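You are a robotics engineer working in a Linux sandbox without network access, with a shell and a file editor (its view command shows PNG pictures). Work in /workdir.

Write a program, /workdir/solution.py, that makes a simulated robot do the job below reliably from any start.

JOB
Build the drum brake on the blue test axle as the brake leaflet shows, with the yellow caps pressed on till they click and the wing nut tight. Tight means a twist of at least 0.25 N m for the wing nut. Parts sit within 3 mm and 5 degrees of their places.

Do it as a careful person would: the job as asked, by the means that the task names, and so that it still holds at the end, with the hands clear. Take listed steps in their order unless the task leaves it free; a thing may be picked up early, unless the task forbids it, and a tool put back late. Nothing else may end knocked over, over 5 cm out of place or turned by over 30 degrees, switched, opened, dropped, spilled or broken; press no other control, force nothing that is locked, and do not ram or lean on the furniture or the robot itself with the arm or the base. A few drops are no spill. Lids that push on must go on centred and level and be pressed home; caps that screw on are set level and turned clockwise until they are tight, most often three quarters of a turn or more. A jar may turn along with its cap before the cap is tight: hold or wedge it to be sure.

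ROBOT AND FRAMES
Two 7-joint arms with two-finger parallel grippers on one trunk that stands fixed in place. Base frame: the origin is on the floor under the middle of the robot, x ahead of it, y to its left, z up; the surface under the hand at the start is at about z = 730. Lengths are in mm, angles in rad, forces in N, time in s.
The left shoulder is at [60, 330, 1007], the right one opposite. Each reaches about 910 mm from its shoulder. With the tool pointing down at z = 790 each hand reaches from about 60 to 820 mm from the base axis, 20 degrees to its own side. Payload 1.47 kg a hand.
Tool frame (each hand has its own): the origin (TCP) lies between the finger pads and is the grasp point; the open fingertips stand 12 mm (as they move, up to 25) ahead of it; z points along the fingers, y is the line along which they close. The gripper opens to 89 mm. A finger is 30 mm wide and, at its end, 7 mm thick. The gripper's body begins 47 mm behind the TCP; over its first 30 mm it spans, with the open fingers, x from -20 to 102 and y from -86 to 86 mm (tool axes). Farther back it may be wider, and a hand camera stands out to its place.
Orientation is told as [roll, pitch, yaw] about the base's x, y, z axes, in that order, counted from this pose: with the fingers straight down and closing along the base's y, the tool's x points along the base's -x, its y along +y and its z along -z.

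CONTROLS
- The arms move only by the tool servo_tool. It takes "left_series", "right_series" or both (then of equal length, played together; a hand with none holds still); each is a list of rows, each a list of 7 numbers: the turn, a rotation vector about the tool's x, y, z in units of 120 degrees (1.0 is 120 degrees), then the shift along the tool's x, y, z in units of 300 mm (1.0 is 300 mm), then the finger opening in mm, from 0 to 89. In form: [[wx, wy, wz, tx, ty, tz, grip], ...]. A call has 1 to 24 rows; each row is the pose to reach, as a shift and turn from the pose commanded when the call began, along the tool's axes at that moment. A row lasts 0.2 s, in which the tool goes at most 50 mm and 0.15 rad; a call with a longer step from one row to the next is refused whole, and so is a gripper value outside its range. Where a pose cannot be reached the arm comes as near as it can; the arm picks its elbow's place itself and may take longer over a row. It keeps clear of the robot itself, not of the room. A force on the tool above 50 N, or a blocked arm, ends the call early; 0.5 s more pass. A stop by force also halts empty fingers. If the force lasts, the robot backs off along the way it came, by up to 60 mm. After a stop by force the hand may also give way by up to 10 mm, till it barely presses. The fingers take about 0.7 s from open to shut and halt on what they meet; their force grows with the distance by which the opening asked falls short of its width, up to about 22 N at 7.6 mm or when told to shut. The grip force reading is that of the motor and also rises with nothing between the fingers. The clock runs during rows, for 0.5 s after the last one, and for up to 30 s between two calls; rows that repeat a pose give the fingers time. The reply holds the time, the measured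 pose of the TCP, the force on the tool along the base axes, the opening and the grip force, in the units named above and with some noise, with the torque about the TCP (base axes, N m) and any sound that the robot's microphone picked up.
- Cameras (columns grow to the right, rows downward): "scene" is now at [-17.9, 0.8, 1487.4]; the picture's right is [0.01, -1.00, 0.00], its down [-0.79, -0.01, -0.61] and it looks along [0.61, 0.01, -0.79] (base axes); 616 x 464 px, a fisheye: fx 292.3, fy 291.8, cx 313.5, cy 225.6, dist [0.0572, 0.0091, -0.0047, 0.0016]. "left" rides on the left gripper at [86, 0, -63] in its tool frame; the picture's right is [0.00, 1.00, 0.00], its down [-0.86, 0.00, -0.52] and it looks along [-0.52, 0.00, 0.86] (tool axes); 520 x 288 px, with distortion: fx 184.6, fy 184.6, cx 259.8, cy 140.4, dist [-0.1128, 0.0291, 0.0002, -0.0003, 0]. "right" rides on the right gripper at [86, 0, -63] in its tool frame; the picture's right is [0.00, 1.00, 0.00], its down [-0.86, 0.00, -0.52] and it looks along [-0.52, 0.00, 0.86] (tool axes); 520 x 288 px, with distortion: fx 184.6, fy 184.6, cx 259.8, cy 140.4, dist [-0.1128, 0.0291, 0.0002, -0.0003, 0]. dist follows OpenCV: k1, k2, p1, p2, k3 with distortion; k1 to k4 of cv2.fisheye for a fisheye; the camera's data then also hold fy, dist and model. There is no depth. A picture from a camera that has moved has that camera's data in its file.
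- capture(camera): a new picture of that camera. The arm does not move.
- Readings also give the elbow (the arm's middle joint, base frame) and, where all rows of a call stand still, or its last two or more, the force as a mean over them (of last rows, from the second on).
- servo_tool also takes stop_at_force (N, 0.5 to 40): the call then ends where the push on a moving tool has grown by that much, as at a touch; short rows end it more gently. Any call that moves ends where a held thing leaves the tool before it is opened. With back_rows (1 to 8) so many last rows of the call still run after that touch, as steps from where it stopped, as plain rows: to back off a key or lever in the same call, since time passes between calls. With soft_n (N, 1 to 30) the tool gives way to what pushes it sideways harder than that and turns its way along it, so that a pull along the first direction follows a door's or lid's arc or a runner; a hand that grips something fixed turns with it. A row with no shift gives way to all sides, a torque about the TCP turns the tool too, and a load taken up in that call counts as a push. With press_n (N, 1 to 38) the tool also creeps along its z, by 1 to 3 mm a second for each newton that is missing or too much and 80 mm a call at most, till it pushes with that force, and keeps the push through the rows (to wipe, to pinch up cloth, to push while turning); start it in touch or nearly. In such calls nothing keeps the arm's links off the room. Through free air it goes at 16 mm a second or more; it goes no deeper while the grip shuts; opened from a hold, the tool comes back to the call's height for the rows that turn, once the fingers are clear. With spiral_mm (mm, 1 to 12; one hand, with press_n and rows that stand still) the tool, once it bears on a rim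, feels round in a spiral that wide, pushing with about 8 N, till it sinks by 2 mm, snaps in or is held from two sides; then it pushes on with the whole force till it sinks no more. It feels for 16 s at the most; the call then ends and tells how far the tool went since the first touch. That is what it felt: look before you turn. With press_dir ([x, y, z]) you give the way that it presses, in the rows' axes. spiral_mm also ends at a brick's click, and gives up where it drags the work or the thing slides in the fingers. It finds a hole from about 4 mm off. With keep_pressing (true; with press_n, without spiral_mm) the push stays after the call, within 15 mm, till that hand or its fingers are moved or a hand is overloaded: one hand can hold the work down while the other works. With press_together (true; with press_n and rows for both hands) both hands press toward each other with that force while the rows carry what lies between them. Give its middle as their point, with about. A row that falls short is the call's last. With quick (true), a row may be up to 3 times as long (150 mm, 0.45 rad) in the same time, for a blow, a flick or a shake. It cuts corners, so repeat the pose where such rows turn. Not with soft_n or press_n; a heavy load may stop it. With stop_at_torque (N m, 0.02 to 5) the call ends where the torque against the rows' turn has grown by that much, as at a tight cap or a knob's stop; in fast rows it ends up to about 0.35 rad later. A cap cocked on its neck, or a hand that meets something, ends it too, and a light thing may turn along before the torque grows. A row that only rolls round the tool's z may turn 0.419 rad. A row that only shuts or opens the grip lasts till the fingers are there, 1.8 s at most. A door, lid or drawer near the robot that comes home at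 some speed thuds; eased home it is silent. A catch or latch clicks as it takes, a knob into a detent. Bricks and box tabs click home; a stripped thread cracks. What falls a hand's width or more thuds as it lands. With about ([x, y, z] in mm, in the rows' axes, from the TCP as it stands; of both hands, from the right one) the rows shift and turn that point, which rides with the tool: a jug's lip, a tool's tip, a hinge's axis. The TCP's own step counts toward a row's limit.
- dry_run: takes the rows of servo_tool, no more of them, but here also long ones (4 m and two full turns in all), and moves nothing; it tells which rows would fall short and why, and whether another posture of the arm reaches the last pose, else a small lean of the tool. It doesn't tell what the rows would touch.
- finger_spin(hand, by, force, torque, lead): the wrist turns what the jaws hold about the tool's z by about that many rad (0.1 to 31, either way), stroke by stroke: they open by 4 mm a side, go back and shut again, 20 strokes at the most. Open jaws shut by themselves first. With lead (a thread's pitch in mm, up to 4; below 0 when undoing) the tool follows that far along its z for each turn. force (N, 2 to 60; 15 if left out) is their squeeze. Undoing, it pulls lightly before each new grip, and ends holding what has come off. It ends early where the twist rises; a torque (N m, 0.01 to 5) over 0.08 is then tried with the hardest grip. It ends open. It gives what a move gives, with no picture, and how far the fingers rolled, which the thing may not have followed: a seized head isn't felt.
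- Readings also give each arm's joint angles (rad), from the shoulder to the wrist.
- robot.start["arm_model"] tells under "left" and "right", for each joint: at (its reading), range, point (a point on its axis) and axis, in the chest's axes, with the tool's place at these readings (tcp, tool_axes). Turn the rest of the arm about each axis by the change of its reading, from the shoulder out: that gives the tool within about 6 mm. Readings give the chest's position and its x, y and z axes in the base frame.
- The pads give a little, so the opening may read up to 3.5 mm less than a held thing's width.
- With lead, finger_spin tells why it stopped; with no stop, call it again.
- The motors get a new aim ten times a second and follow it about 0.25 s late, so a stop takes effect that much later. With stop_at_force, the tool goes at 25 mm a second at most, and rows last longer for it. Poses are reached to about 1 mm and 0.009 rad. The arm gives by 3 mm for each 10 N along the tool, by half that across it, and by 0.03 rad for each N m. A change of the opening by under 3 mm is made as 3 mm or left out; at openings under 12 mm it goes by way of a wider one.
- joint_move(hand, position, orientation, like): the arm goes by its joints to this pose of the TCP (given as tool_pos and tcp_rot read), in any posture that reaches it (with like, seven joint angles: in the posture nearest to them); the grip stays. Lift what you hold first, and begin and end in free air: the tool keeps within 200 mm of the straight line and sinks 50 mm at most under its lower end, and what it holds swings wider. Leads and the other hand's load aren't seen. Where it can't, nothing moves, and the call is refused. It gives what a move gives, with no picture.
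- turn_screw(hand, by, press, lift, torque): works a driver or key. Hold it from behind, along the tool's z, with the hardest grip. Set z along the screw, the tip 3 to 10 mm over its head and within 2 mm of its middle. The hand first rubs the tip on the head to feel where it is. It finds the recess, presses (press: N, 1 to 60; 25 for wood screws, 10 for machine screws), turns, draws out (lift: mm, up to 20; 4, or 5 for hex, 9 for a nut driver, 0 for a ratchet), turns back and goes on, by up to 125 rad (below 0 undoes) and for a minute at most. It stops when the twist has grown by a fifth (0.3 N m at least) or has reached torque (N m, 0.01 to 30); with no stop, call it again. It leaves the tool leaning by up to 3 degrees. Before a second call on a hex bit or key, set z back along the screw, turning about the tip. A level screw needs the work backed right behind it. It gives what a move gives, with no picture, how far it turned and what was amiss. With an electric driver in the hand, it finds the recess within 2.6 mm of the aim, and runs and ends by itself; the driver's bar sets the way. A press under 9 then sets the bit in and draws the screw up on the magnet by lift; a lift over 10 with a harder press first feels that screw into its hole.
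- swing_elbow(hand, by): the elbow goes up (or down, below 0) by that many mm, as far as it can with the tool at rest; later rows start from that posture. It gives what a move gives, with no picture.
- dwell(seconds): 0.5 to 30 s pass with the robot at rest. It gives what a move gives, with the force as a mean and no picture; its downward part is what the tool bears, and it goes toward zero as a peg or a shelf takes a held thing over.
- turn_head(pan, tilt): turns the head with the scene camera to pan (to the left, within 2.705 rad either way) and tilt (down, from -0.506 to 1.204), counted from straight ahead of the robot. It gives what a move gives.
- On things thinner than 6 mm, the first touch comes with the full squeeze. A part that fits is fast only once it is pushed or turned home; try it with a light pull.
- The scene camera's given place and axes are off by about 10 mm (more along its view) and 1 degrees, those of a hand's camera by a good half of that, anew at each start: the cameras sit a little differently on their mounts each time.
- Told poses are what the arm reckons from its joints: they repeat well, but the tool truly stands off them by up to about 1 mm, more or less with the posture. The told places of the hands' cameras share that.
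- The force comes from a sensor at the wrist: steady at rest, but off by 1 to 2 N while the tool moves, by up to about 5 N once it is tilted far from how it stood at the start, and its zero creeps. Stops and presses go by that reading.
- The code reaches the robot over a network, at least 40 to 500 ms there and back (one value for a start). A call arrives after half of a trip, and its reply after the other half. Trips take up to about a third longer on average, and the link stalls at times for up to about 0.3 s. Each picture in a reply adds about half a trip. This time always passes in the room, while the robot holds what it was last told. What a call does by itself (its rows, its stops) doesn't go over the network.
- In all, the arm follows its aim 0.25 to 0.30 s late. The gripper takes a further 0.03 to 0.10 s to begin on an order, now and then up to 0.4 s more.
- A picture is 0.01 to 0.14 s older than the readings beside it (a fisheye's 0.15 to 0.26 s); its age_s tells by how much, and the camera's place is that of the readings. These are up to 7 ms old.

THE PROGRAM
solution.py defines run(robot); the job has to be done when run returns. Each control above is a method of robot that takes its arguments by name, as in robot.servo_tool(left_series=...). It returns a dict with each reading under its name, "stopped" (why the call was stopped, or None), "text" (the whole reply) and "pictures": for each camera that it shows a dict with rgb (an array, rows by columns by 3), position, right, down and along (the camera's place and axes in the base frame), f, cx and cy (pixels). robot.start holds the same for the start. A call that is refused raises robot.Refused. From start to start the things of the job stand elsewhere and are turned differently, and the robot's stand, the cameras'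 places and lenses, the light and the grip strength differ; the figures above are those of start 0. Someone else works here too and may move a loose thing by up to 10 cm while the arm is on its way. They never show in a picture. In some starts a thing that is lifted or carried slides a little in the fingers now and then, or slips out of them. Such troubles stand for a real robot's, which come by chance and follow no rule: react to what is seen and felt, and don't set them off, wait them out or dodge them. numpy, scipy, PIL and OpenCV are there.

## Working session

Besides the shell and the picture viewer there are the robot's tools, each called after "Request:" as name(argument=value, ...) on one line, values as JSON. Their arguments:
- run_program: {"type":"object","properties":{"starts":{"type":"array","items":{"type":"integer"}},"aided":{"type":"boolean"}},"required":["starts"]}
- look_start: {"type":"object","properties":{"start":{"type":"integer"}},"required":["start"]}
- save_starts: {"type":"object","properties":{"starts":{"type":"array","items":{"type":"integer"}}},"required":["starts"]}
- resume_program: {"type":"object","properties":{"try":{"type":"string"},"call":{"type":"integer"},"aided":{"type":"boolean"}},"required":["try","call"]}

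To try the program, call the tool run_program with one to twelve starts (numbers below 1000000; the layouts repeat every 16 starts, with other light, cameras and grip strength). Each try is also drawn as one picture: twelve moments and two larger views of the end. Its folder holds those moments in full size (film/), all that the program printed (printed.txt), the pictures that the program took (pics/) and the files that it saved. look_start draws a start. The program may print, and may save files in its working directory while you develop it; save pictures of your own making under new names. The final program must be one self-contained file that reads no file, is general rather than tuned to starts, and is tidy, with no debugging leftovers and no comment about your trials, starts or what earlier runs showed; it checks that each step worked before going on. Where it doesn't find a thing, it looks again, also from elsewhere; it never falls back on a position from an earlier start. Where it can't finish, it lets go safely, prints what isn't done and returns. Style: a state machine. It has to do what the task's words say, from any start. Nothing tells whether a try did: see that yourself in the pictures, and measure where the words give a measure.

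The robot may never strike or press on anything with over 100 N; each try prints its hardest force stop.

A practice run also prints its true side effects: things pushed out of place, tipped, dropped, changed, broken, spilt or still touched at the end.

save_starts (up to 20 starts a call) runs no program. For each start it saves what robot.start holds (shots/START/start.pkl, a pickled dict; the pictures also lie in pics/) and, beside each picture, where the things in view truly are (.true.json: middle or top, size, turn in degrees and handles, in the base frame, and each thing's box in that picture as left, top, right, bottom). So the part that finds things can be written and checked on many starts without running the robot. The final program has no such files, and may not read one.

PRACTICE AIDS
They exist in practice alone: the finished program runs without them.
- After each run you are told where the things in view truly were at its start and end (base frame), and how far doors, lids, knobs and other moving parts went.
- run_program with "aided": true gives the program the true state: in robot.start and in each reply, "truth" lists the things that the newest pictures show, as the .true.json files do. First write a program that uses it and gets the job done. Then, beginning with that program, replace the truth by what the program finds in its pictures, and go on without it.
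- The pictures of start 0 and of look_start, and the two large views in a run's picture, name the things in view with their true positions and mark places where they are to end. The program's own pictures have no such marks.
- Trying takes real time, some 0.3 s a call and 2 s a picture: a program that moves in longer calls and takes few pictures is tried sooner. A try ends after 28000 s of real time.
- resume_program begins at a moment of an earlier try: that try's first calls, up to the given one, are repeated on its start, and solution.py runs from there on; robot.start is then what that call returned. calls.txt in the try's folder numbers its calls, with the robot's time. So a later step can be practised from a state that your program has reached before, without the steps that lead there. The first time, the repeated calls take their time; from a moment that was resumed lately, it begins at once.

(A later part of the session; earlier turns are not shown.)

View /workdir/runs/049_start508/film.png

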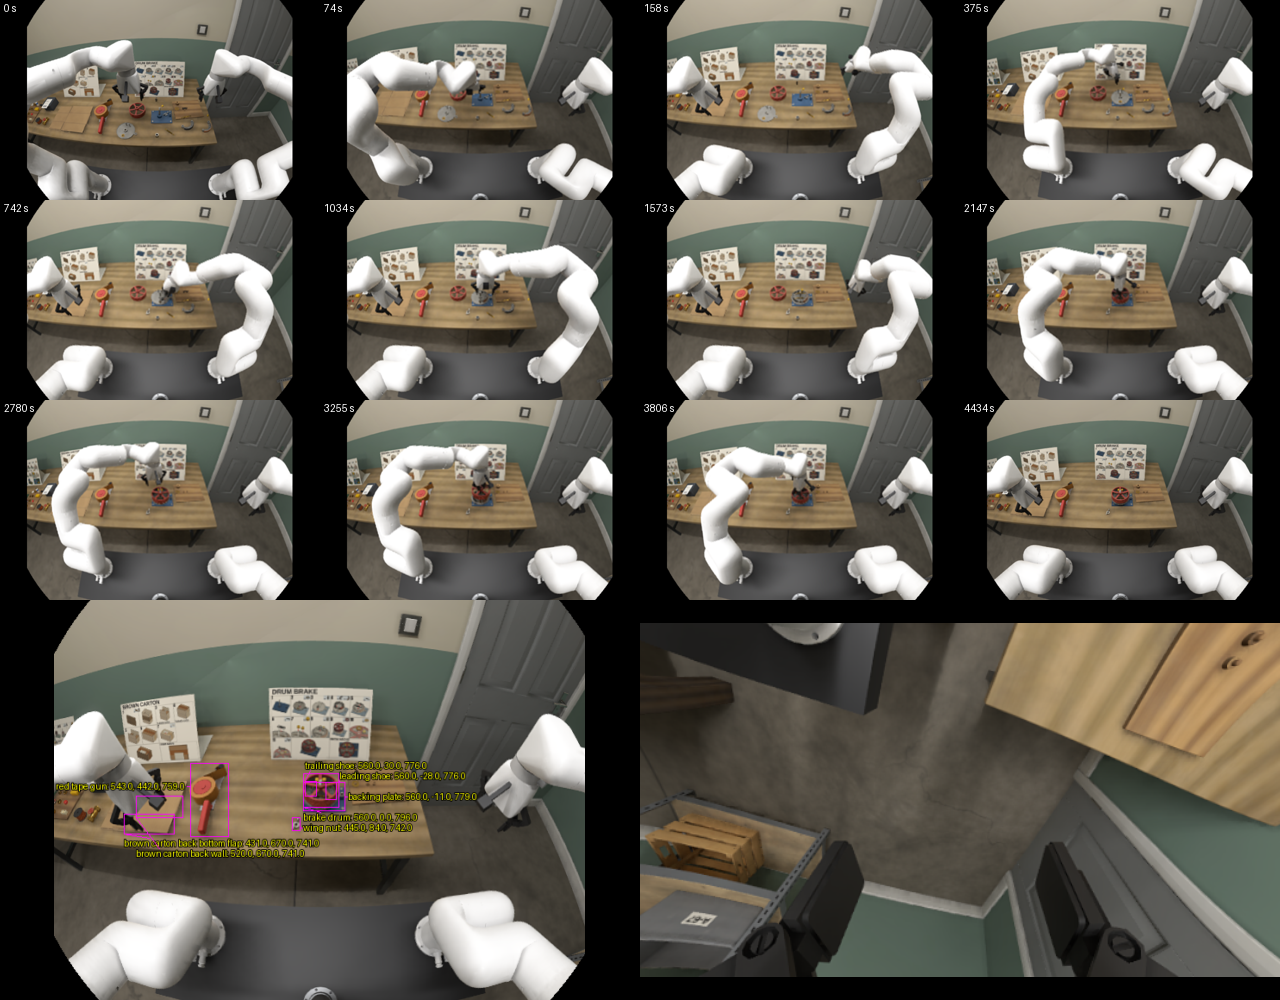

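```bash
cd /workdir/dev; wc -l p[0-9][0-9]_*.py; cat p70_job.py
```

```text
   325 p10_geom.py
   168 p20_parts.py
   252 p30_camera.py
    66 p35_base.py
   344 p40_find.py
   327 p50_hand.py
   221 p60_plan.py
   849 p70_job.py
  2552 total


# ---------------------------------------------------------------------------
# The job, as a state machine: each state is a method that returns the next.
# ---------------------------------------------------------------------------

class Part:
    def __init__(self, name):
        self.kind, self.shape = KINDS[name], SHAPES[name]
        self.name, self.T, self.fast = name, None, False

    @property
    def middle(self):
        return apply(self.T, self.shape.middle)


def swung(T, side, angle):
    """A shoe's pose after it has swung outward round its anchor pin."""
    return T @ pose(anchor(side)) @ pose(R=rz(side * angle)) @ pose(-anchor(side))


SHOES = {'leading shoe': 1, 'trailing shoe': -1}
PROBES = [rz(2 * PI * k / n + r) @ [r, 0, 0] for r, n in ((0, 1), (0.7, 5), (1.4, 9), (2.1, 12)) for k in range(n)]


class Job:
    def __init__(self, robot):
        self.robot = robot
        self.hands = [Hand(robot, 'left'), Hand(robot, 'right')]
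        self.hand = None
        self.parts = [Part(step.name) for step in STEPS]
        self.done, self.undone = [], 0
        self.axle = self.board = self.ground = None
        self.part = self.plan = self.seat = self.origin = None
        self.tries, self.failed = Counter(), []
        self.hints, self.stuck, self.crowding = [], set(), set()
        self.clearing = self.shaken = False

    def run(self):
        state = self.find_base
        while state:
            try:
                state = state()
            except Dropped:
                state = self.lose
            except (Snag, self.robot.Refused, ArithmeticError, LookupError, ValueError) as snag:
                print(f'{state.__name__}: {snag}')
                state = self.recover if state not in (self.give_up, self.finish) else None

    def again(self, what, most):
        """Counts a try at something in this step; tells whether it is still allowed."""
        self.tries[what] += 1
        return self.tries[what] <= most

    # What is known of the room.

    @property
    def step(self):
        return STEPS[len(self.done)]

    def fitted(self, name):
        return next((part for part in self.done if part.name == name), None)

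    def loose(self):
        return [part for part in self.parts if part not in self.done and part.T is not None]

    def missing(self):
        return [part for part in self.parts if part.T is None]

    def from_axle(self, point):
        return float(np.linalg.norm(point[:2] - self.axle[:2, 3]))

    def things(self, *without):
        known = [(SHAPES['base'], self.axle), (SHAPES['board'], self.board)]
        known += [(part.shape, part.T) for part in self.parts if part not in without]
        return [(shape, T) for shape, T in known if T is not None]

    def obstacles(self, *without):
        points = [apply(T, shape.points) for shape, T in self.things(*without)]
        return np.vstack(points + [self.ground.clutter if self.ground else np.zeros((0, 3))])

    def measure_axle(self, views):
        T = fit(SHAPES['base'], self.axle, views, [1.5, 1.5, 0.5, 1e-4, 1e-4, 0.004], self.things()[1:])
        for part in self.done:
            part.T = T @ inv(self.axle) @ part.T
        self.axle = T

    def seat_of(self, step):
        if step.carrier == 'axle':
            return self.axle @ pose(step.seat)
        if step.carrier == 'plate':
            return self.fitted('plate').T @ pose(np.subtract(step.seat, STEPS[0].seat))
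        ends = [apply(self.fitted(name).T, (34 * side, step.seat[1], 15)) for name, side in SHOES.items()]
        return pose(np.mean(ends, 0), rz(heading(ends[0] - ends[1])))

    def is_seated(self, part, step, skew_limit=rad(6)):
        """Whether a part lies where a step wants it, as nearly as pictures can tell."""
        if part.name != step.name or part.name in ('cap', 'nut') and not part.fast:
            return False
        seat = self.seat_of(step)
        if part.name == 'nut':
            seat = pose(seat[:3, 3], rz(heading(part.T[:, 0])))
        height = np.clip((apply(seat, part.shape.middle) - part.middle)[2], -1.5, 1.5)
        skew = min(np.linalg.norm(turn_vector((seat[:3, :3] @ twin).T @ part.T[:3, :3])) for twin in part.kind.twins)
        limit = 5.2 if part.name in SHOES else 4.5 if part.fast else 3.2
        return part.kind.apart(shifted(part.T, height * UP), seat) < limit and (part.name != 'cam' or skew < skew_limit)

    def under_plate(self, points):
        """Which points lie within the outline of the fitted plate, with a little to spare."""
        xy = apply(inv(self.axle), points)[:, :2]
        return (np.linalg.norm(xy, axis=1) < 72) | (np.linalg.norm(xy - TORQUE_PIN[:2], axis=1) < 16)

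    def in_the_way(self, part):
        """Whether a loose part lies on the plate, or where that is to go, without being due there."""
        plate, points = self.parts[0], apply(part.T, part.shape.points)
        if self.done:
            points = points[points[:, 2] > TABLE + 34]
        elif part is not plate and plate.T is not None and np.linalg.norm((part.middle - plate.T[:3, 3])[:2]) < 62:
            return True
        unwanted = self.clearing or part.name != self.step.name
        return self.under_plate(points).any() and unwanted or part in self.crowding

    def free_spots(self, part, near):
        """A few places on the table with room for a part and the fingers, each with a cost."""
        ground, taken = self.ground, np.zeros(self.ground.clear.shape, bool)
        cells = np.rint((self.obstacles(part)[:, :2] - ground.low) / ground.CELL).astype(int)
        taken[tuple(np.clip(cells, 0, np.array(taken.shape) - 1).T)] = True
        room = np.minimum(ndimage.distance_transform_edt(~taken) * ground.CELL, ground.clear - 25) - part.shape.radius
        to_axle = np.linalg.norm(ground.xy - self.axle[:2, 3], axis=2)
        reach = np.min([np.linalg.norm(ground.xy - hand.shoulder[:2], axis=2) for hand in self.hands], 0)
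        away = np.linalg.norm(ground.xy - near[:2], axis=2)
        costs = (0.003 * (to_axle + away) + 0.3 * self.tries['decide'] * (away < 50) + 0.05 * np.maximum(0, 38 - room)
                 + 0.02 * np.maximum(0, reach - 620) + 0.02 * np.maximum(0, 290 - ground.xy[..., 0]))
        costs[(room < 8) | (to_axle < 100 + part.shape.radius) | (ground.xy[..., 0] > self.axle[0, 3] + 220)] = np.inf
        spots = []
        while len(spots) < 5 and np.isfinite(costs.min()):
            xy = ground.xy.reshape(-1, 2)[costs.argmin()]
            spots.append((costs.min(), np.r_[xy, TABLE]))
            costs[np.linalg.norm(ground.xy - xy, axis=2) < 90] = np.inf
        return spots

    # Looking.

    def park(self, hand):
        if not hand.is_at(hand.home):
            hand.reach(hand.home, self.obstacles(), winding=1.1)

    def use(self, hand):
        for other in self.hands:
            if other is not hand:
                self.park(other)
        self.hand = hand
        return hand

    def hand_near(self, point):
        return self.use(min(self.hands, key=lambda hand: max(480, np.linalg.norm(point[:2] - hand.shoulder[:2]))
                            - 40 * (hand is self.hand)))

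    def look_round(self, target, distance, count=3, slant=0.42):
        """Pictures of a point from several sides."""
        hand, obstacles, pictures = self.hand_near(target), self.obstacles(), []
        hand.opening = WIDE
        first = yaw_of(hand.aim[:3, :3]) + 0.5 * self.tries['look']
        sides = sorted((first + 2 * PI * k / count for k in range(count)),
                       key=lambda side: (side - heading(target - hand.shoulder)) % (2 * PI))
        for side in sides if hand.present_turn() < PI else sides[::-1]:
            stances = [(abs(off) + 1.5 * abs(tip - slant) + 0.5 * abs(pitch), side + off + PI * (way > 0), pitch)
                       for off in np.radians(np.arange(-90, 91, 15)) for tip in np.arange(0.1, 0.95, 0.16)
                       for way, pitch in ((-1, STEEP - tip), (1, STEEP + tip))]
            pictures.append(hand.view(target, distance, obstacles, stances)
                            or hand.view(target, distance + 50, obstacles, stances))
        return list(filter(None, pictures))

    def look_down(self, hand, targets):
        stances = [(abs(lean) * 5 + 0.7 * abs(math.sin(yaw)), yaw, STEEP + lean)
                   for yaw in np.radians(np.arange(0, 360, 15)) for lean in (-0.42, -0.21, 0, 0.21, 0.42, 0.63)]
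        self.use(hand).opening = WIDE
        return list(filter(None, (hand.view(target, 250, self.obstacles(), stances) for target in targets)))

    def look_over_table(self, hand):
        shift = (0, 45, -45)[self.tries['survey'] % 3]
        grid = [(x, y) for x, row in ((-160, (70, 210, 340)), (0, (340, 210, 70)), (170, (70, 210, 340))) for y in row]
        grid.append((270, 330))
        spots = [self.axle[:2, 3] + [x - abs(shift) / 2, hand.sign * (y + shift) - 15] for x, y in grid]
        return self.look_down(hand, at_height(np.array(spots), TABLE + 10))

    def recognise(self, pictures, low, high):
        """Checks the parts in a stretch of the table and finds missing ones; gives places that want a closer look."""
        for part in self.loose():
            views = best_views(pictures, part.middle, 4)
            if len(views) > 1 and (low < part.middle[:2]).all() and (part.middle[:2] < high).all():
                others = self.things(part)
                T = fit(part.shape, part.T, views, [2, 2, 1, 0.01, 0.01, 0.05], others)
                if edge_match(part.shape, T, views, others)[0] < 0.4:
                    part.T = None
        doubts = []
        for smallest in (60, 50, 0, 0):
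            missing = [part for part in self.missing() if part.shape.radius > smallest]
            if not missing:
                continue
            finder, finds, before = Finder(pictures, self.things(), self.ground), [], len(missing)
            for cloud, family in finder.clouds(low, high):
                finds += finder.explain(cloud, [kind for kind in KINDS.values() if kind.tone in family
                                                and any(part.kind is kind for part in missing)])[:1]
            for find in sorted(finds, key=lambda find: -find.merit):
                part = next((part for part in missing if part.kind is find.kind), None)
                if part and find.convincing:
                    part.T = find.T
                    missing.remove(part)
            doubts = [apply(find.T, find.kind.shape.middle) for find in sorted(finds, key=lambda find: -find.match)
                      if find.match > 0.25 and not any(part.T is find.T for part in self.parts)]
            if len(missing) == before and not smallest:
                break
        return doubts[:5]

    def search_axle(self):
        """Looks for missing parts among those on the axle, where their colour may not give them away."""
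        middle = self.axle[:3, 3] + 50 * UP
        views = self.look_round(middle, 170, 4, 0.9 if self.tries['survey'] == 3 else 0.3)
        self.measure_axle(views)
        for part in self.missing():
            finder = Finder(views, self.things(), self.ground)
            find = finder.search(part.kind, middle - [80, 80, 50], middle + 80, part.kind.rests)
            if find and find.convincing:
                part.T = find.T

    def mistaken(self, part, find, finder):
        """Whether what was taken for a part is rather another of like size and colour, which is then noted there."""
        if part.kind.tone not in GREYS or self.is_seated(part, self.step):
            return False
        rivals = [(finder.near(other.kind, pose(part.middle - other.shape.middle)), other) for other in self.parts
                  if other not in (part, *self.done) and other.kind.tone in GREYS
                  and 0.6 < other.shape.radius / part.shape.radius < 1.6]
        rival, other = max(rivals, key=lambda entry: entry[0].merit, default=(find, part))
        if rival.merit <= 1.15 * find.merit or not rival.convincing:
            return False
        if other.T is not None:
            self.hints.insert(0, other.middle)
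        other.T = rival.T
        return True

    # The states.

    def find_base(self):
        if not self.again('base', 4):
            return self.give_up
        for hand in self.hands:
            self.park(hand)
        self.robot.turn_head(pan=(-0.35, 0, 0.35)[self.tries['base'] % 3], tilt=0.9)
        patches = blue_patches(Picture(self.robot.capture(camera='scene')['pictures']['scene']))
        if not patches:
            return self.find_base
        self.axle = patches[0][0]
        return self.survey

    def survey(self):
        """Calibrates both cameras on the base, then maps the table and finds the parts."""
        pictures = []
        for hand in self.hands:
            self.use(hand)
            target, views = self.axle[:3, 3] + 35 * UP, []
            for wrist, pitch, distance in ((40, -15, 200), (90, 5, 170), (135, 30, 190), (180, 10, 165),
                                           (250, -10, 190), (310, 15, 170))[::hand.sign]:
                yaw = heading(target - hand.shoulder) + rad(wrist)
                stances = [(abs(tip) / 10 + abs(off) / 15, yaw + rad(off), rad(pitch + tip))
                           for tip in range(-40, 41, 10) for off in range(-30, 31, 15)]
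                views += filter(None, [hand.view(target, distance, self.obstacles(), stances)])
            axle = calibrate(hand, views, self.axle[:3, 3]) if views else None
            if axle is None:
                return self.find_base
            self.axle = axle
            views += self.look_over_table(hand)
            self.axle = fit(SHAPES['base'], axle, best_views(views, axle[:3, 3], 12), LEVEL * [3, 3, 1, 1, 1, 0.03],
                            reaches=(3, 2, 2, 1.5, 1.2, 1.2), calibrate=hand)
            pictures += views
        self.ground = Ground(pictures, self.axle)
        self.board = find_board(self.ground, pictures, self.things())
        self.hints = self.recognise(pictures, self.axle[:2, 3] - [310, 500], self.axle[:2, 3] + [370, 450])
        self.tries.clear()
        return self.choose

    def choose(self):
        """Picks what to do next: clear the way, look for what is missing, or fit the part that is due."""
        if len(self.done) == len(STEPS):
            return self.finish
        if not self.again('choose', 40):
            return self.give_up
        strays = [part for part in self.loose() if self.in_the_way(part)]
        self.clearing &= bool(strays)
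        if self.missing() and not self.clearing and (self.hints or not self.done and not self.tries['survey']):
            return self.search
        if self.shaken and not self.clearing:
            return self.audit
        if strays:
            self.part = max(set(strays) - self.stuck, key=lambda part: part.middle[2], default=None)
< truncated lines 305-559 >
...he tool's pose for it."""
        hand, obstacles = self.hand, self.obstacles()
        corners = self.way_round(apply(T, hand.load.shape.middle))
        hand.go(hand.clear_of(T @ inv(hand.grasp), obstacles, 12), obstacles, corners)
        if hand.load.name != 'spring' or self.plan.goal is not None:
            self.review_grasp()
        return T @ inv(hand.grasp)

    def spring_sits_true(self):
        """Whether the held spring has neither slid aside between the fingers nor rolled its eyes to the camera."""
        hand, shape, others = self.hand, SHAPES['spring'], self.things()
        views, held = [hand.look()], hand.at @ hand.grasp

        def best(starts, spread, reaches):
            fits = [fit(shape, start, views, spread, others, reaches, start) for start in starts]
            return max(((edge_match(shape, T, views, others)[0], T) for T in fits), key=lambda entry: entry[0])

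        starts = [held @ pose([0, side, 0], rz(spin)) for side in (0, -2, 2, -4, 4) for spin in (0, -0.06, 0.06)]
        moved = inv(held) @ best(starts, [0.5, 2, 0.01, 0.05, 1e-4, 0.05], (3, 2, 1.5, 1.2, 1.2))[1]
        level, back = held @ pose(moved[:3, 3], rz(heading(moved[:, 0]))), -np.sign(hand.grasp[1, 0])
        matches = [best([level @ pose(R=rx(back * rad(roll))) for roll in rolls], [0.5, 0.7, 0.01, 0.01, 1e-4, 0.02],
                        (1.5, 1.2))[0] for rolls in ((0,), (30, 45))]
        aside = np.abs(apply(moved, np.array([(-34, 0, 0), (34, 0, 0)]))[:, 1]).max()
        return aside < 2.8 and matches[1] < matches[0] + 0.02

    def review_grasp(self):
        """Looks whether the held part has slid or turned in the fingers, and takes that into account."""
        hand = self.hand
        kind, views, others = hand.load.kind, [hand.look()], self.things()
        held = hand.at @ hand.grasp
        frame = pose(apply(held, self.plan.grasp.centre), hand.at[:3, :3])
        spin = 0.1 if kind.name in ('plate', 'drum', *SHOES) else 0.01
        down = -hand.at[2, :3] * [1, 0, 1]
        moves = [np.r_[slide * down, 0, pitch, 0] for slide, pitch in ((0, 0), (4, 0), (8, 0), (0, 0.2), (0, -0.2))]
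        moves += [np.r_[0, 0, 0, 0, 0, a] for a in (-0.3, -0.15, 0.15, 0.3) if kind.name in ('plate', 'drum')]
        spread = np.r_[0.3 + 2 * np.abs(down), 0.01, 0.1, spin]
        fits = [fit(kind.shape, start @ inv(frame) @ held, views, spread, others, (4, 3, 2, 1.5, 1.2, 1.2), start)
                for move in moves for start in [frame @ twist(move)]]
        matches = np.array([edge_match(kind.shape, T, views, others) for T in fits])
        best = (matches[:, 0] * matches[:, 1] / (matches[:, 1] + 20) + 0.08 * (np.arange(len(fits)) == 0)).argmax()
        change = untwist(inv(frame) @ fits[best] @ inv(held) @ frame)
        change[:3] = down * (change[:3] @ down)
        if np.linalg.norm(change[:3]) < 2.2 and abs(change[4]) * kind.shape.radius < 2.2 or matches[best].prod() < 40:
            change[:5] = 0
        hand.grasp = inv(hand.at) @ frame @ twist(change) @ inv(frame) @ held

    def let_go(self, opening):
        hand, part = self.hand, self.hand.load
        part.T, hand.load = hand.at @ hand.grasp, None
        hand.set_fingers(opening)
        hand.move_by(-hand.aim[:3, 2] * (35 + part.shape.radius if lean(hand.aim) > 0.5 else 4), 4.0)
        hand.move(hand.clear_of(hand.aim, self.obstacles(), 15), 20.0)

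    def put(self, goal, fall, opening):
        hand = self.hand
        tool = self.carry(goal)
        hand.settle(pose([*tool[:2, 3], hand.aim[2, 3]], tool[:3, :3]), within=1.5)
        if hand.lower(tool[2, 3] + fall + 4, 4.0, 5) or hand.lower(tool[2, 3] + fall - 2.5, 1.0, 3.5):
            hand.move_by(0.6 * UP)
        self.let_go(opening)

    def set_down(self):
        self.put(self.plan.goal, self.plan.fall, self.plan.release)
        return self.inspect if self.part.name == self.step.name and not self.clearing else self.choose

    def insert(self):
        """Takes the held part to its seat; a shoe goes on swung out a little, clear of the cam."""
        hand, step, plan, part = self.hand, self.step, self.plan, self.part
        seat, side = self.seat @ plan.twin, SHOES.get(part.name)
        entry = swung(seat, side, 0.025) if side else seat
        self.carry(entry)
        hand.heard = ''
        if not step.catches:
            return self.drop_on
        self.approach(entry, step.catches[0])
        self.thread(entry @ inv(hand.grasp), step.catches[0])
        if part.name == 'nut':
            return self.fasten
        if part.name == 'cap':
            return self.press
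        tool = seat @ inv(hand.grasp)
        for catch in step.catches[1:]:
            if not (self.slide(tool[2, 3] + catch + 2.5, 4.0) and self.slide(tool[2, 3] + catch - 4, 1.0)):
                raise Snag('the part sticks')
        if side:
            hand.move(hand.aim @ inv(entry @ inv(hand.grasp)) @ tool, 1.0, rest=1)
        safely_on = tool[2, 3] + min(12, step.catches[-1] - 4)
        if not self.slide(tool[2, 3] + plan.fall + 2.5, 4.0) and hand.at[2, 3] > safely_on:
            raise Snag('the part sticks')
        hand.lower(tool[2, 3] + (plan.fall if plan.fall > 0.5 else -1.5), 1.0, 5)
        hand.move_by(UP * (hand.at[2, 3] - hand.aim[2, 3] + 0.7))
        self.let_go(plan.release)
        part.T = seat
        return self.inspect

    def drop_on(self):
        """Lets the spring go right over its posts, and pushes it down with the fingertips."""
        hand, seat = self.hand, self.seat @ self.plan.twin
        if not self.spring_sits_true() and self.again('askew', 3):
            raise Snag('the spring has shifted in the fingers')
        tool = seat @ inv(hand.grasp)
        hand.settle(shifted(tool, (self.plan.fall + 5) * UP))
        hand.settle(shifted(tool, (self.plan.fall + 1.7) * UP), within=0.45)
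        self.let_go(self.plan.release)
        self.part.T = seat
        inward = unit((self.axle[:3, 3] - seat[:3, 3]) * [1, 1, 0])
        self.tamp(pose(seat[:3, 3] + 7 * inward + 4.7 * UP, hand.aim[:3, :3]), 36.0)
        return self.inspect

    def seat_shoe(self):
        """Pushes a shoe that is cocked on its anchor pin down by the boss."""
        seat = self.seat_of(self.step)
        boss = seat @ pose(anchor(SHOES[self.part.name]) + 21.7 * UP)
        self.tamp(self.handiest([boss @ pose(R=rz(yaw) @ DOWN) for yaw in (0, PI)]), 13.0)
        self.part.T = seat
        return self.inspect

    def handiest(self, tools):
        """Of some poses of the tool, the one that an arm takes most easily; that arm is put to use."""
        hand, tool = max(((hand, tool) for hand in self.hands for tool in tools),
                         key=lambda choice: min(40, choice[0].slack(choice[1])) + 10 * (choice[0] is self.hand))
        self.use(hand)
        return tool

    def tamp(self, tips, opening, click_forces=()):
        """Pushes down with the fingertips as far as a pose, and there with each of the forces till it clicks."""
        hand, tool = self.hand, shifted(tips, fingertip(opening) * UP)
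        hand.opening, hand.heard = opening, ''
        aligned = np.allclose(hand.aim[:3, :3], tool[:3, :3], atol=0.05)
        if np.linalg.norm(hand.aim[:2, 3] - tool[:2, 3]) > 15 or not aligned:
            hand.go(hand.clear_of(tool, self.obstacles(), 15), self.obstacles())
        hand.settle(shifted(tool, 14 * UP), within=1.0)
        for force in (4, 10):
            if not hand.lower(tool[2, 3] - 2, 1.3, force) or hand.at[2, 3] < tool[2, 3] + 2:
                break
        for force in click_forces:
            if 'snap' not in hand.heard and abs(hand.at[2, 3] - tool[2, 3]) < 4:
                hand.bear_down(force, 10)
        hand.move(hand.clear_of(hand.aim, self.obstacles(), 15), 15.0)

    def approach(self, entry, catch):
        """Lowers the held part to just above its pin; an early touch tells how far it has slid down in the fingers."""
        hand = self.hand
        tool = entry @ inv(hand.grasp)
        top = tool[2, 3] + catch
        hand.settle(pose([*tool[:2, 3], hand.aim[2, 3]], tool[:3, :3]), within=1.0)
        if hand.lower(top + 12, 4.5, 6):
            raise Snag('the part met something')
        if hand.lower(top + 2.5, 1.4, 3.5):
            hand.grasp = inv(hand.at) @ shifted(hand.at @ hand.grasp, UP * (top - hand.at[2, 3]))
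            hand.move_by(3 * UP)

    def thread(self, tool, catch):
        """Gets the held part onto its pin, feeling round for it if it lands on top."""
        hand, top = self.hand, tool[2, 3] + catch
        for offset in PROBES if self.part.name in SHOES else PROBES[:3]:
            hand.settle(shifted(tool, offset + (catch + 2.5) * UP))
            if hand.lower(top - 4.5, 0.9, 3.5) and hand.at[2, 3] > top - 2 and self.part.name not in SHOES:
                hand.bear_down(8, 3, spiral_mm=4)
            if hand.at[2, 3] < top - 2:
                return
            hand.move_by(3 * UP)
        raise Snag('the part does not go on')

    def slide(self, z, step):
        """Lowers the part along its pin, giving way to what pushes it sideways; tells whether it got down."""
        hand = self.hand
        for _ in range(4):
            if not hand.lower(z, step, 7) or hand.at[2, 3] < z + 0.7:
                return True
            hand.move_by(2 * UP + np.clip(0.2 * hand.push * [1, 1, 0], -0.8, 0.8))
        return False

    def turn_in_place(self):
        """Turns a part that is on its pin to face the right way."""
        hand, seat = self.hand, self.seat @ self.plan.twin
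        spin = heading((seat[:3, :3] @ self.origin[:3, :3].T)[:, 0])
        pivot = pose(self.origin[:3, 3])
        hand.move(pivot @ pose(UP, rz(spin)) @ inv(pivot) @ hand.aim, 2.0, rest=2)
        self.let_go(self.plan.release)
        self.part.T = seat
        return self.inspect

    def press(self):
        """Presses the held cap on and listens for its click."""
        hand, part = self.hand, self.part
        hand.bear_down(16, 12)
        self.let_go(self.plan.release)
        part.T, part.fast = self.seat, 'snap' in hand.heard
        return self.inspect if part.fast else self.push_cap

    def push_cap(self):
        """Presses a cap that has not clicked in the grip, with the shut fingertips on its top."""
        top = self.seat @ pose(self.part.shape.high[2] * UP)
        self.tamp(self.handiest([top @ pose(R=rz(yaw) @ DOWN) for yaw in (0, PI)]), 0.0, (16, 22, 28))
        self.part.fast = 'snap' in self.hand.heard
        return self.inspect

    def fasten(self):
        """Runs the wing nut down in half turns till it is tight."""
        hand, part = self.hand, self.part
        start, lowest = hand.at, (self.seat @ self.plan.twin @ inv(hand.grasp))[2, 3]
        part.T, hand.load = start @ hand.grasp, None

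        def at(angle, turned):
            return shifted(start @ pose(R=rz(angle)), UP * max(lowest - start[2, 3], -PITCH * turned / (2 * PI)))

        def advance(to, step, **options):
            way = np.linspace(0, to - angle, math.ceil((to - angle) / step) + 1)[1:]
            stopped = hand.play([at(angle + a, turned + a) for a in way] + [at(to, turned + to - angle)], **options)
            moved = wrap(heading((inv(at(angle, turned)) @ hand.aim)[:, 0]) - PI / 2) + PI / 2
            return stopped, angle + moved, turned + moved

        angle = turned = 0.0
        while not part.fast and turned < 2 * PI * (THREAD / PITCH + 4):
            if angle > PI - 0.05:
                hand.set_fingers(60)
                hand.play([at(angle - PI * k / 9, turned) for k in range(1, 10)])
                angle -= PI
                hand.settle(at(angle, turned))
                hand.grip(23)
                if not 18 < hand.width < 30:
                    raise Snag('the nut is not between the fingers')
            stiff, angle, turned = advance(PI, rad(15), stop_at_torque=0.13)
            for _ in range(13 * stiff):
                before = hand.wrench[2]
                _, angle, turned = advance(angle + rad(5), rad(2.6))
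                part.fast = min(before + 0.15, hand.wrench[2]) > 0.45
                if part.fast:
                    print(f'wing nut tightened to {hand.wrench[2]:.2f} N m')
                    break
        part.T = hand.at @ pose(R=rz(-rad(27))) @ hand.grasp
        hand.set_fingers(60)
        hand.move(hand.clear_of(hand.aim, self.obstacles(), 20), 20.0)
        return self.inspect

    def check(self):
        """Books a part that was seen to sit in its place, and goes on to the next step."""
        part = self.part
        part.T = self.seat_of(self.step)
        self.done.append(part)
        print(f'{part.name} fitted')
        self.tries.clear()
        self.failed.clear()
        for hand in self.hands:
            hand.refused.clear()
        return self.choose

    def lose(self):
        hand = self.hand
        print(f'the {hand.load.name} slipped out')
        self.hints.insert(0, hand.at[:3, 3])
        self.shaken |= self.from_axle(hand.at[:3, 3]) < 160
        hand.load = None
        hand.move_by(UP * max(10, TABLE + 150 - hand.aim[2, 3]), 20.0)
        return self.search

    def recover(self):
        """Backs off after a snag, and puts down what the hand holds."""
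        hand = self.hand
        if not self.again('snag', 12) or self.ground is None:
            return self.give_up
        self.failed += filter(None, [self.plan])
        self.shaken |= self.from_axle(hand.at[:3, 3]) < 100 and hand.at[2, 3] < TABLE + 130
        if hand.load:
            hand.move(hand.clear_of(hand.aim, self.obstacles(), 9), 8.0)
            self.put(self.resting_place(), 0, self.plan.opening)
        else:
            hand.set_fingers(min(WIDE, max(hand.opening, hand.width + 8)))
            hand.move(hand.clear_of(shifted(hand.aim, 10 * UP), self.obstacles(), 15), 15.0)
        self.park(hand)
        return self.choose

    def resting_place(self):
        """Where to put the held part down, lying the way it lay before."""
        hand, part = self.hand, self.hand.load
        boxes, obstacles = grown(hand.boxes(), 4), self.obstacles()
        for _, spot in self.free_spots(part, hand.at[:3, 3]):
            for yaw in (0, 0.8, -0.8, 1.6, -1.6, PI):
                R = rz(yaw) @ self.origin[:3, :3]
                goal = pose(spot + part.kind.depth(R) * UP - R @ part.shape.middle, R)
                tool = goal @ inv(hand.grasp)
                if hand.slack(tool) > 10 and rise(tool, boxes, obstacles, TABLE - 99) <= 0:
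                    return goal
        return self.origin

    def give_up(self):
        print('not done:', ', '.join(step.name for step in STEPS[len(self.done):]))
        if self.hand and self.hand.load:
            self.hand.lower(TABLE + 20, 4.0, 4)
            self.let_go(self.plan.opening)
        return self.finish

    def finish(self):
        for hand in self.hands:
            self.park(hand)


def run(robot):
    Job(robot).run()
```

```bash
cd /workdir/dev; sed -n 290,565p p70_job.py
```

```text
        if self.missing() and not self.clearing and (self.hints or not self.done and not self.tries['survey']):
            return self.search
        if self.shaken and not self.clearing:
            return self.audit
        if strays:
            self.part = max(set(strays) - self.stuck, key=lambda part: part.middle[2], default=None)
            return self.inspect if self.part else self.take_back
        if self.step.name == 'spring' and not self.fitted('spring') and not self.tries['shoes']:
            return self.close_shoes
        self.part = min((part for part in self.loose() if part.name == self.step.name),
                        key=lambda part: self.from_axle(part.middle), default=None)
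        return self.inspect if self.part else self.search

    def search(self):
        """Looks for missing parts at the likely places, then over the whole table, then under the drum."""
        self.tries['look'] += 1
        if self.hints:
            near = np.r_[self.hints[0][:2], TABLE + 20]
            self.hints = [hint for hint in self.hints if np.linalg.norm(hint[:2] - near[:2]) > 60]
            self.recognise(self.look_round(near, 225, 4, 0.3), near[:2] - 135, near[:2] + 135)
            if self.missing() and self.from_axle(near) < 140:
                self.search_axle()
            return self.choose
        if not self.again('survey', 3):
            return self.give_up
        if self.tries['survey'] == 2 and self.fitted('drum') and self.undo_to('drum'):
            self.clearing, self.hints = True, [self.axle[:3, 3]]
            return self.choose
        pictures = self.look_round(self.axle[:3, 3] + 40 * UP, 180, 4)
        for hand in sorted(self.hands, key=lambda hand: hand is not self.hand):
            pictures += self.look_over_table(hand)
        self.board = find_board(self.ground, pictures, self.things()[:1])
        self.hints = self.recognise(pictures, self.axle[:2, 3] - [310, 500], self.axle[:2, 3] + [370, 450])
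        self.hints.append(self.axle[:3, 3])
        return self.choose

    def undo_to(self, name):
        """Strikes the last part of this name and all later ones off the list, unless that was done too often."""
        first = max(number for number, part in enumerate(self.done) if part.name == name)
        self.undone += 1
        if self.undone > 25:
            return False
        print('taking back:', ', '.join(part.name for part in self.done[first:]))
        del self.done[first:]
        self.tries.clear()
        return True

    def take_back(self):
        """Makes room round a part that the fingers cannot get at, by taking off the one fitted last."""
        if not self.done or not self.undo_to(self.done[-1].name):
            return self.give_up
        self.clearing = True
        return self.choose

    def audit(self):
        """After a knock, makes sure that the parts inside the open brake still sit as they should."""
        self.shaken = False
        if len(self.done) < 2 or self.fitted('cap'):
            return self.choose
        views = self.look_round(self.axle[:3, 3] + 50 * UP, 150, 4)
        self.measure_axle(views)
        for step, part in list(zip(STEPS, self.done))[1:]:
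            if part.name in SHOES:
                self.measure_shoe(part, views, 45)
            else:
                match, length = edge_match(part.shape, part.T, views, self.things(part))
                if match > 0.45 or length < 60:
                    continue
                part.T = Finder(views, self.things(part), self.ground).near(part.kind, part.T).T
            if not self.is_seated(part, step, rad(14)):
                if part.name == 'spring' and self.done[-1] is not part:
                    self.undo_to('spring')
                return self.choose if part not in self.done or self.undo_to(part.name) else self.give_up
        return self.choose

    def inspect(self):
        """Makes sure from close by how the part lies."""
        part = self.part
        views = self.look_round(part.middle, 125 + part.shape.radius)
        if views and self.from_axle(part.middle) < 70:
            self.measure_axle(views)
        finder = Finder(views, self.things(part), self.ground)
        find = finder.near(part.kind, part.T, upright=part.fast) if views else None
        if not find or not find.certain and self.mistaken(part, find, finder) or not find.convincing:
            self.hints.insert(0, part.middle)
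            part.T = None
            return self.search
        part.T = find.T
        if self.clearing or part.name != self.step.name:
            return self.decide
        if self.is_seated(part, self.step):
            return self.check
        cocked = part.name in SHOES and part.kind.apart(part.T, self.seat_of(self.step)) < 14
        return self.seat_shoe if cocked and self.again('cocked', 1) else self.decide

    def decide(self):
        part, hands = self.part, [(hand, 0.25 * (hand is not self.hand)) for hand in self.hands]
        if not self.again('decide', 30):
            return self.give_up
        if self.tries['decide'] % 4 == 0:
            for hand in self.hands:
                hand.refused.clear()
        part.T = grounded(part.shape, part.T, self.things(part))
        planner = Planner(part, hands, self.obstacles(part), self.failed)
        self.plan = None
        if part.name == self.step.name and not self.in_the_way(part):
            self.plan = planner.to_seat(self.step, self.seat_of(self.step))
            if self.plan:
                return self.measure_seat
        spots = self.free_spots(part, part.middle)
        self.plan = planner.to_table(spots) or planner.to_table(spots, anyhow=True)
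        if not self.plan and self.tries[part, 'no grasp'] and self.again((part, 'makeshift'), 4):
            planner.grasps = makeshift_grasps(part)
            self.plan = planner.to_table(spots, anyhow=True)
        return self.pick if self.plan else self.make_room

    def make_room(self):
        """For a part that cannot be gripped: looks again, then has what stands near it taken away."""
        part = self.part
        self.tries['look'] += 1
        for hand in self.hands:
            hand.refused.clear()
        if self.again((part, 'no grasp'), 1):
            return self.inspect
        points = apply(part.T, part.shape.points[::5])
        gaps = {other: cKDTree(points).query(apply(other.T, other.shape.points[::5]))[0].min()
                for other in set(self.loose()) - self.stuck - {part}}
        self.crowding.discard(part)
        if gaps and min(gaps.values()) < 45 and self.again('crowding', 4):
            self.crowding.add(min(gaps, key=gaps.get))
        elif self.under_plate(points).any():
            self.stuck.add(part)
            self.crowding.add(part)
        elif not self.again('hopeless', 2):
            return self.give_up
        return self.choose

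    def measure_seat(self):
        hand, plan, step = self.use(self.plan.hand), self.plan, self.step
        hand.opening = WIDE
        seat = self.seat_of(step)
        work = shifted(seat @ plan.twin @ plan.grasp.tool, plan.fall * UP)
        target = apply(self.axle, np.array(step.seat) * [0.5, 0.6, 0] + [0, 0, 55])
        views = hand.sight(work, target, 165, self.obstacles(), 0.6)
        self.measure_axle(views)
        if step.carrier != 'axle':
            plate = self.fitted('plate')
            play = [0.2, 0.2, 0.02, 1e-4, 1e-4, 0.005]
            plate.T = fit(plate.shape, plate.T, views, play, self.things(plate), (2, 1.5, 1.2))
        if step.carrier == 'shoes':
            for name in SHOES:
                self.measure_shoe(self.fitted(name), views)
        self.seat = self.seat_of(step)
        return self.pick

    def measure_shoe(self, shoe, views, most=7):
        """Finds how far a fitted shoe stands swung out, up to so many degrees."""
        side, others = SHOES[shoe.name], self.things(shoe)
        home = self.fitted('plate').T @ pose(5 * UP)
        T = max((swung(home, side, angle) for angle in np.radians(np.arange(-1.5, most, 0.75))),
                key=lambda T: edge_match(shoe.shape, T, views, others)[0])
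        play = [0.1, 0.1, 0.02, 1e-4, 1e-4, 0.01]
        shoe.T = fit(shoe.shape, T, views, play, others, (1.5, 1.2, 1.2), T @ pose(anchor(side)))

    def close_shoes(self):
        """Pinches the toes of the shoes against the cam, so that their posts stand as far apart as a spring's eyes."""
        toes = self.fitted('plate').T @ pose([0, -54, 14 + fingertip(76)])
        tool = self.handiest([toes @ pose(R=rz(yaw) @ DOWN) for yaw in (PI / 2, -PI / 2)])
        hand = self.hand
        hand.opening = WIDE
        hand.go(hand.clear_of(tool, self.obstacles(), 15), self.obstacles())
        hand.settle(hand.aim)
        self.tries['shoes'] += 1
        if hand.lower(tool[2, 3], 4.5, 6):
            raise Snag('the fingers met something')
        hand.set_fingers(76.0)
        hand.set_fingers(WIDE)
        hand.move(hand.clear_of(hand.aim, self.obstacles(), 15), 20.0)
        return self.choose

    def pick(self):
        hand, part, plan = self.use(self.plan.hand), self.part, self.plan
        hand.opening = WIDE
        views = hand.sight(part.T @ plan.grasp.tool, part.middle, 125 + 0.6 * part.shape.radius, self.obstacles(),
                           None if plan.goal is None else 0.6)
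        others, give = self.things(part), 1e-4 if abs(part.T[2, 2]) > 0.9999 else 0.03
        T = fit(part.shape, part.T, views, [2, 2, 0.15, give, give, 0.04], others, (4, 3, 2, 1.5, 1.2, 1.2))
        if edge_match(part.shape, T, views, others)[0] < 0.4 or part.kind.apart(T, part.T) > 6:
            return self.choose
        part.T = self.origin = T
        tool, hand.opening = T @ plan.grasp.tool, plan.opening
        hand.go(hand.clear_of(tool, self.obstacles(), 15), self.obstacles())
        hand.settle(hand.aim, within=1.5)
        if hand.lower(tool[2, 3] + 6, 4.5, 6):
            raise Snag('the fingers met something')
        hand.settle(shifted(tool, 6 * UP))
        skim = rise(tool, finger_boxes(plan.opening), self.obstacles(part)) > -2 and part.name in ('link', 'washer')
        if hand.lower(tool[2, 3] - 1.5 * skim, 1.5, 4) and hand.at[2, 3] > tool[2, 3] + 1.2:
            raise Snag('the fingers met something')
        grasp = inv(hand.at) @ T
        hand.grip(plan.grasp.width)
        if not -3.8 < hand.width - plan.grasp.width < 2.5:
            raise Snag(f'the fingers stopped at {hand.width} mm')
        if part.name in ('cam', 'link', *SHOES):
            grasp = pose(apply(grasp, plan.grasp.centre), plan.grasp.tool[:3, :3].T) @ pose(-plan.grasp.centre)
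        hand.load, hand.load_width = part, hand.width
        hand.grasp = shifted(grasp, [0, -apply(grasp, plan.grasp.centre)[1], 0])
        part.T, part.fast = None, False
        self.stuck.clear()
        self.crowding.discard(part)
        if plan.goal is None and np.linalg.norm(T[:2, 3] - self.seat[:2, 3]) < 3:
            if part.name == 'nut' and T[2, 3] < TABLE + AXLE_TOP - 4:
                return self.fasten
            offset = untwist(inv(self.seat @ plan.twin) @ T)
            if part.name in ('cam', 'drum') and (np.abs(offset) < [3, 3, 2.5, 0.06, 0.06, 0.7]).all():
                return self.turn_in_place
        return self.extract

    def extract(self):
        """Gently lifts a part off the brake, or draws it out from under the plate."""
        hand, part = self.hand, self.hand.load
        points = apply(self.origin, part.shape.points)
        if self.under_plate(points).any():
            out = unit((points.mean(0) - self.axle[:3, 3]) * [1, 1, 0])
            low = points[points[:, 2] < TABLE + 29] if self.done else points[:0]
            way = next(way for way in range(0, 400, 4) if not self.under_plate(low + way * out).any())
            if way:
                hand.move_by(2 * UP)
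                hand.move_by(way * out + 2 * UP, 4.0, stop_at_force=12)
            if hand.move(hand.clear_of(hand.aim, self.obstacles(), 3), 4.0, stop_at_force=14):
                raise Snag('the part is caught')
            self.shaken |= points[:, 2].max() > TABLE + 34
        return self.insert if self.plan.goal is None else self.set_down

    def way_round(self, goal):
        """Corners of a way that keeps a small part from passing over the open brake more than it must."""
        hand, centre = self.hand, self.axle[:2, 3]
        if len(self.done) < 4 or hand.load.shape.radius > 30:
            return []
        radius = 82 + hand.load.shape.radius
        ends = apply(hand.at @ hand.grasp, hand.load.shape.middle)[:2] - centre, goal[:2] - centre
        first, last = map(heading, ends)
        spans = np.linalg.norm(ends, axis=1)
        if spans.max() < radius:
            return []
        if spans[0] < 12:
            first = last = self.way_in(last)
        if spans[1] < 12:
            last = self.way_in(first)
        sweep, tangents = wrap(last - first), np.arccos(radius / np.maximum(spans, radius))
        arc = first + np.sign(sweep) * np.arange(tangents[0], abs(sweep) - tangents[1], 0.4)
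        angles = [first] * int(spans[0] < radius) + list(arc) + [last] * int(spans[1] < radius)
        return [centre + radius * rz(a)[:2, 0] for a in angles]

    def way_in(self, bearing):
        """The nearest bearing on which to pass from the rim to the axle: along a spoke, once the drum is on."""
        drum = self.fitted('drum')
        return bearing + wrap(heading(drum.T[:, 1]) - bearing, rad(72)) if drum else bearing

    def carry(self, T):
        """Brings the held part to above a pose; gives the tool's pose for it."""
        hand, obstacles = self.hand, self.obstacles()
        corners = self.way_round(apply(T, hand.load.shape.middle))
        hand.go(hand.clear_of(T @ inv(hand.grasp), obstacles, 12), obstacles, corners)
        if hand.load.name != 'spring' or self.plan.goal is not None:
            self.review_grasp()
        return T @ inv(hand.grasp)

    def spring_sits_true(self):
        """Whether the held spring has neither slid aside between the fingers nor rolled its eyes to the camera."""
        hand, shape, others = self.hand, SHAPES['spring'], self.things()
        views, held = [hand.look()], hand.at @ hand.grasp

        def best(starts, spread, reaches):
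            fits = [fit(shape, start, views, spread, others, reaches, start) for start in starts]
            return max(((edge_match(shape, T, views, others)[0], T) for T in fits), key=lambda entry: entry[0])
```

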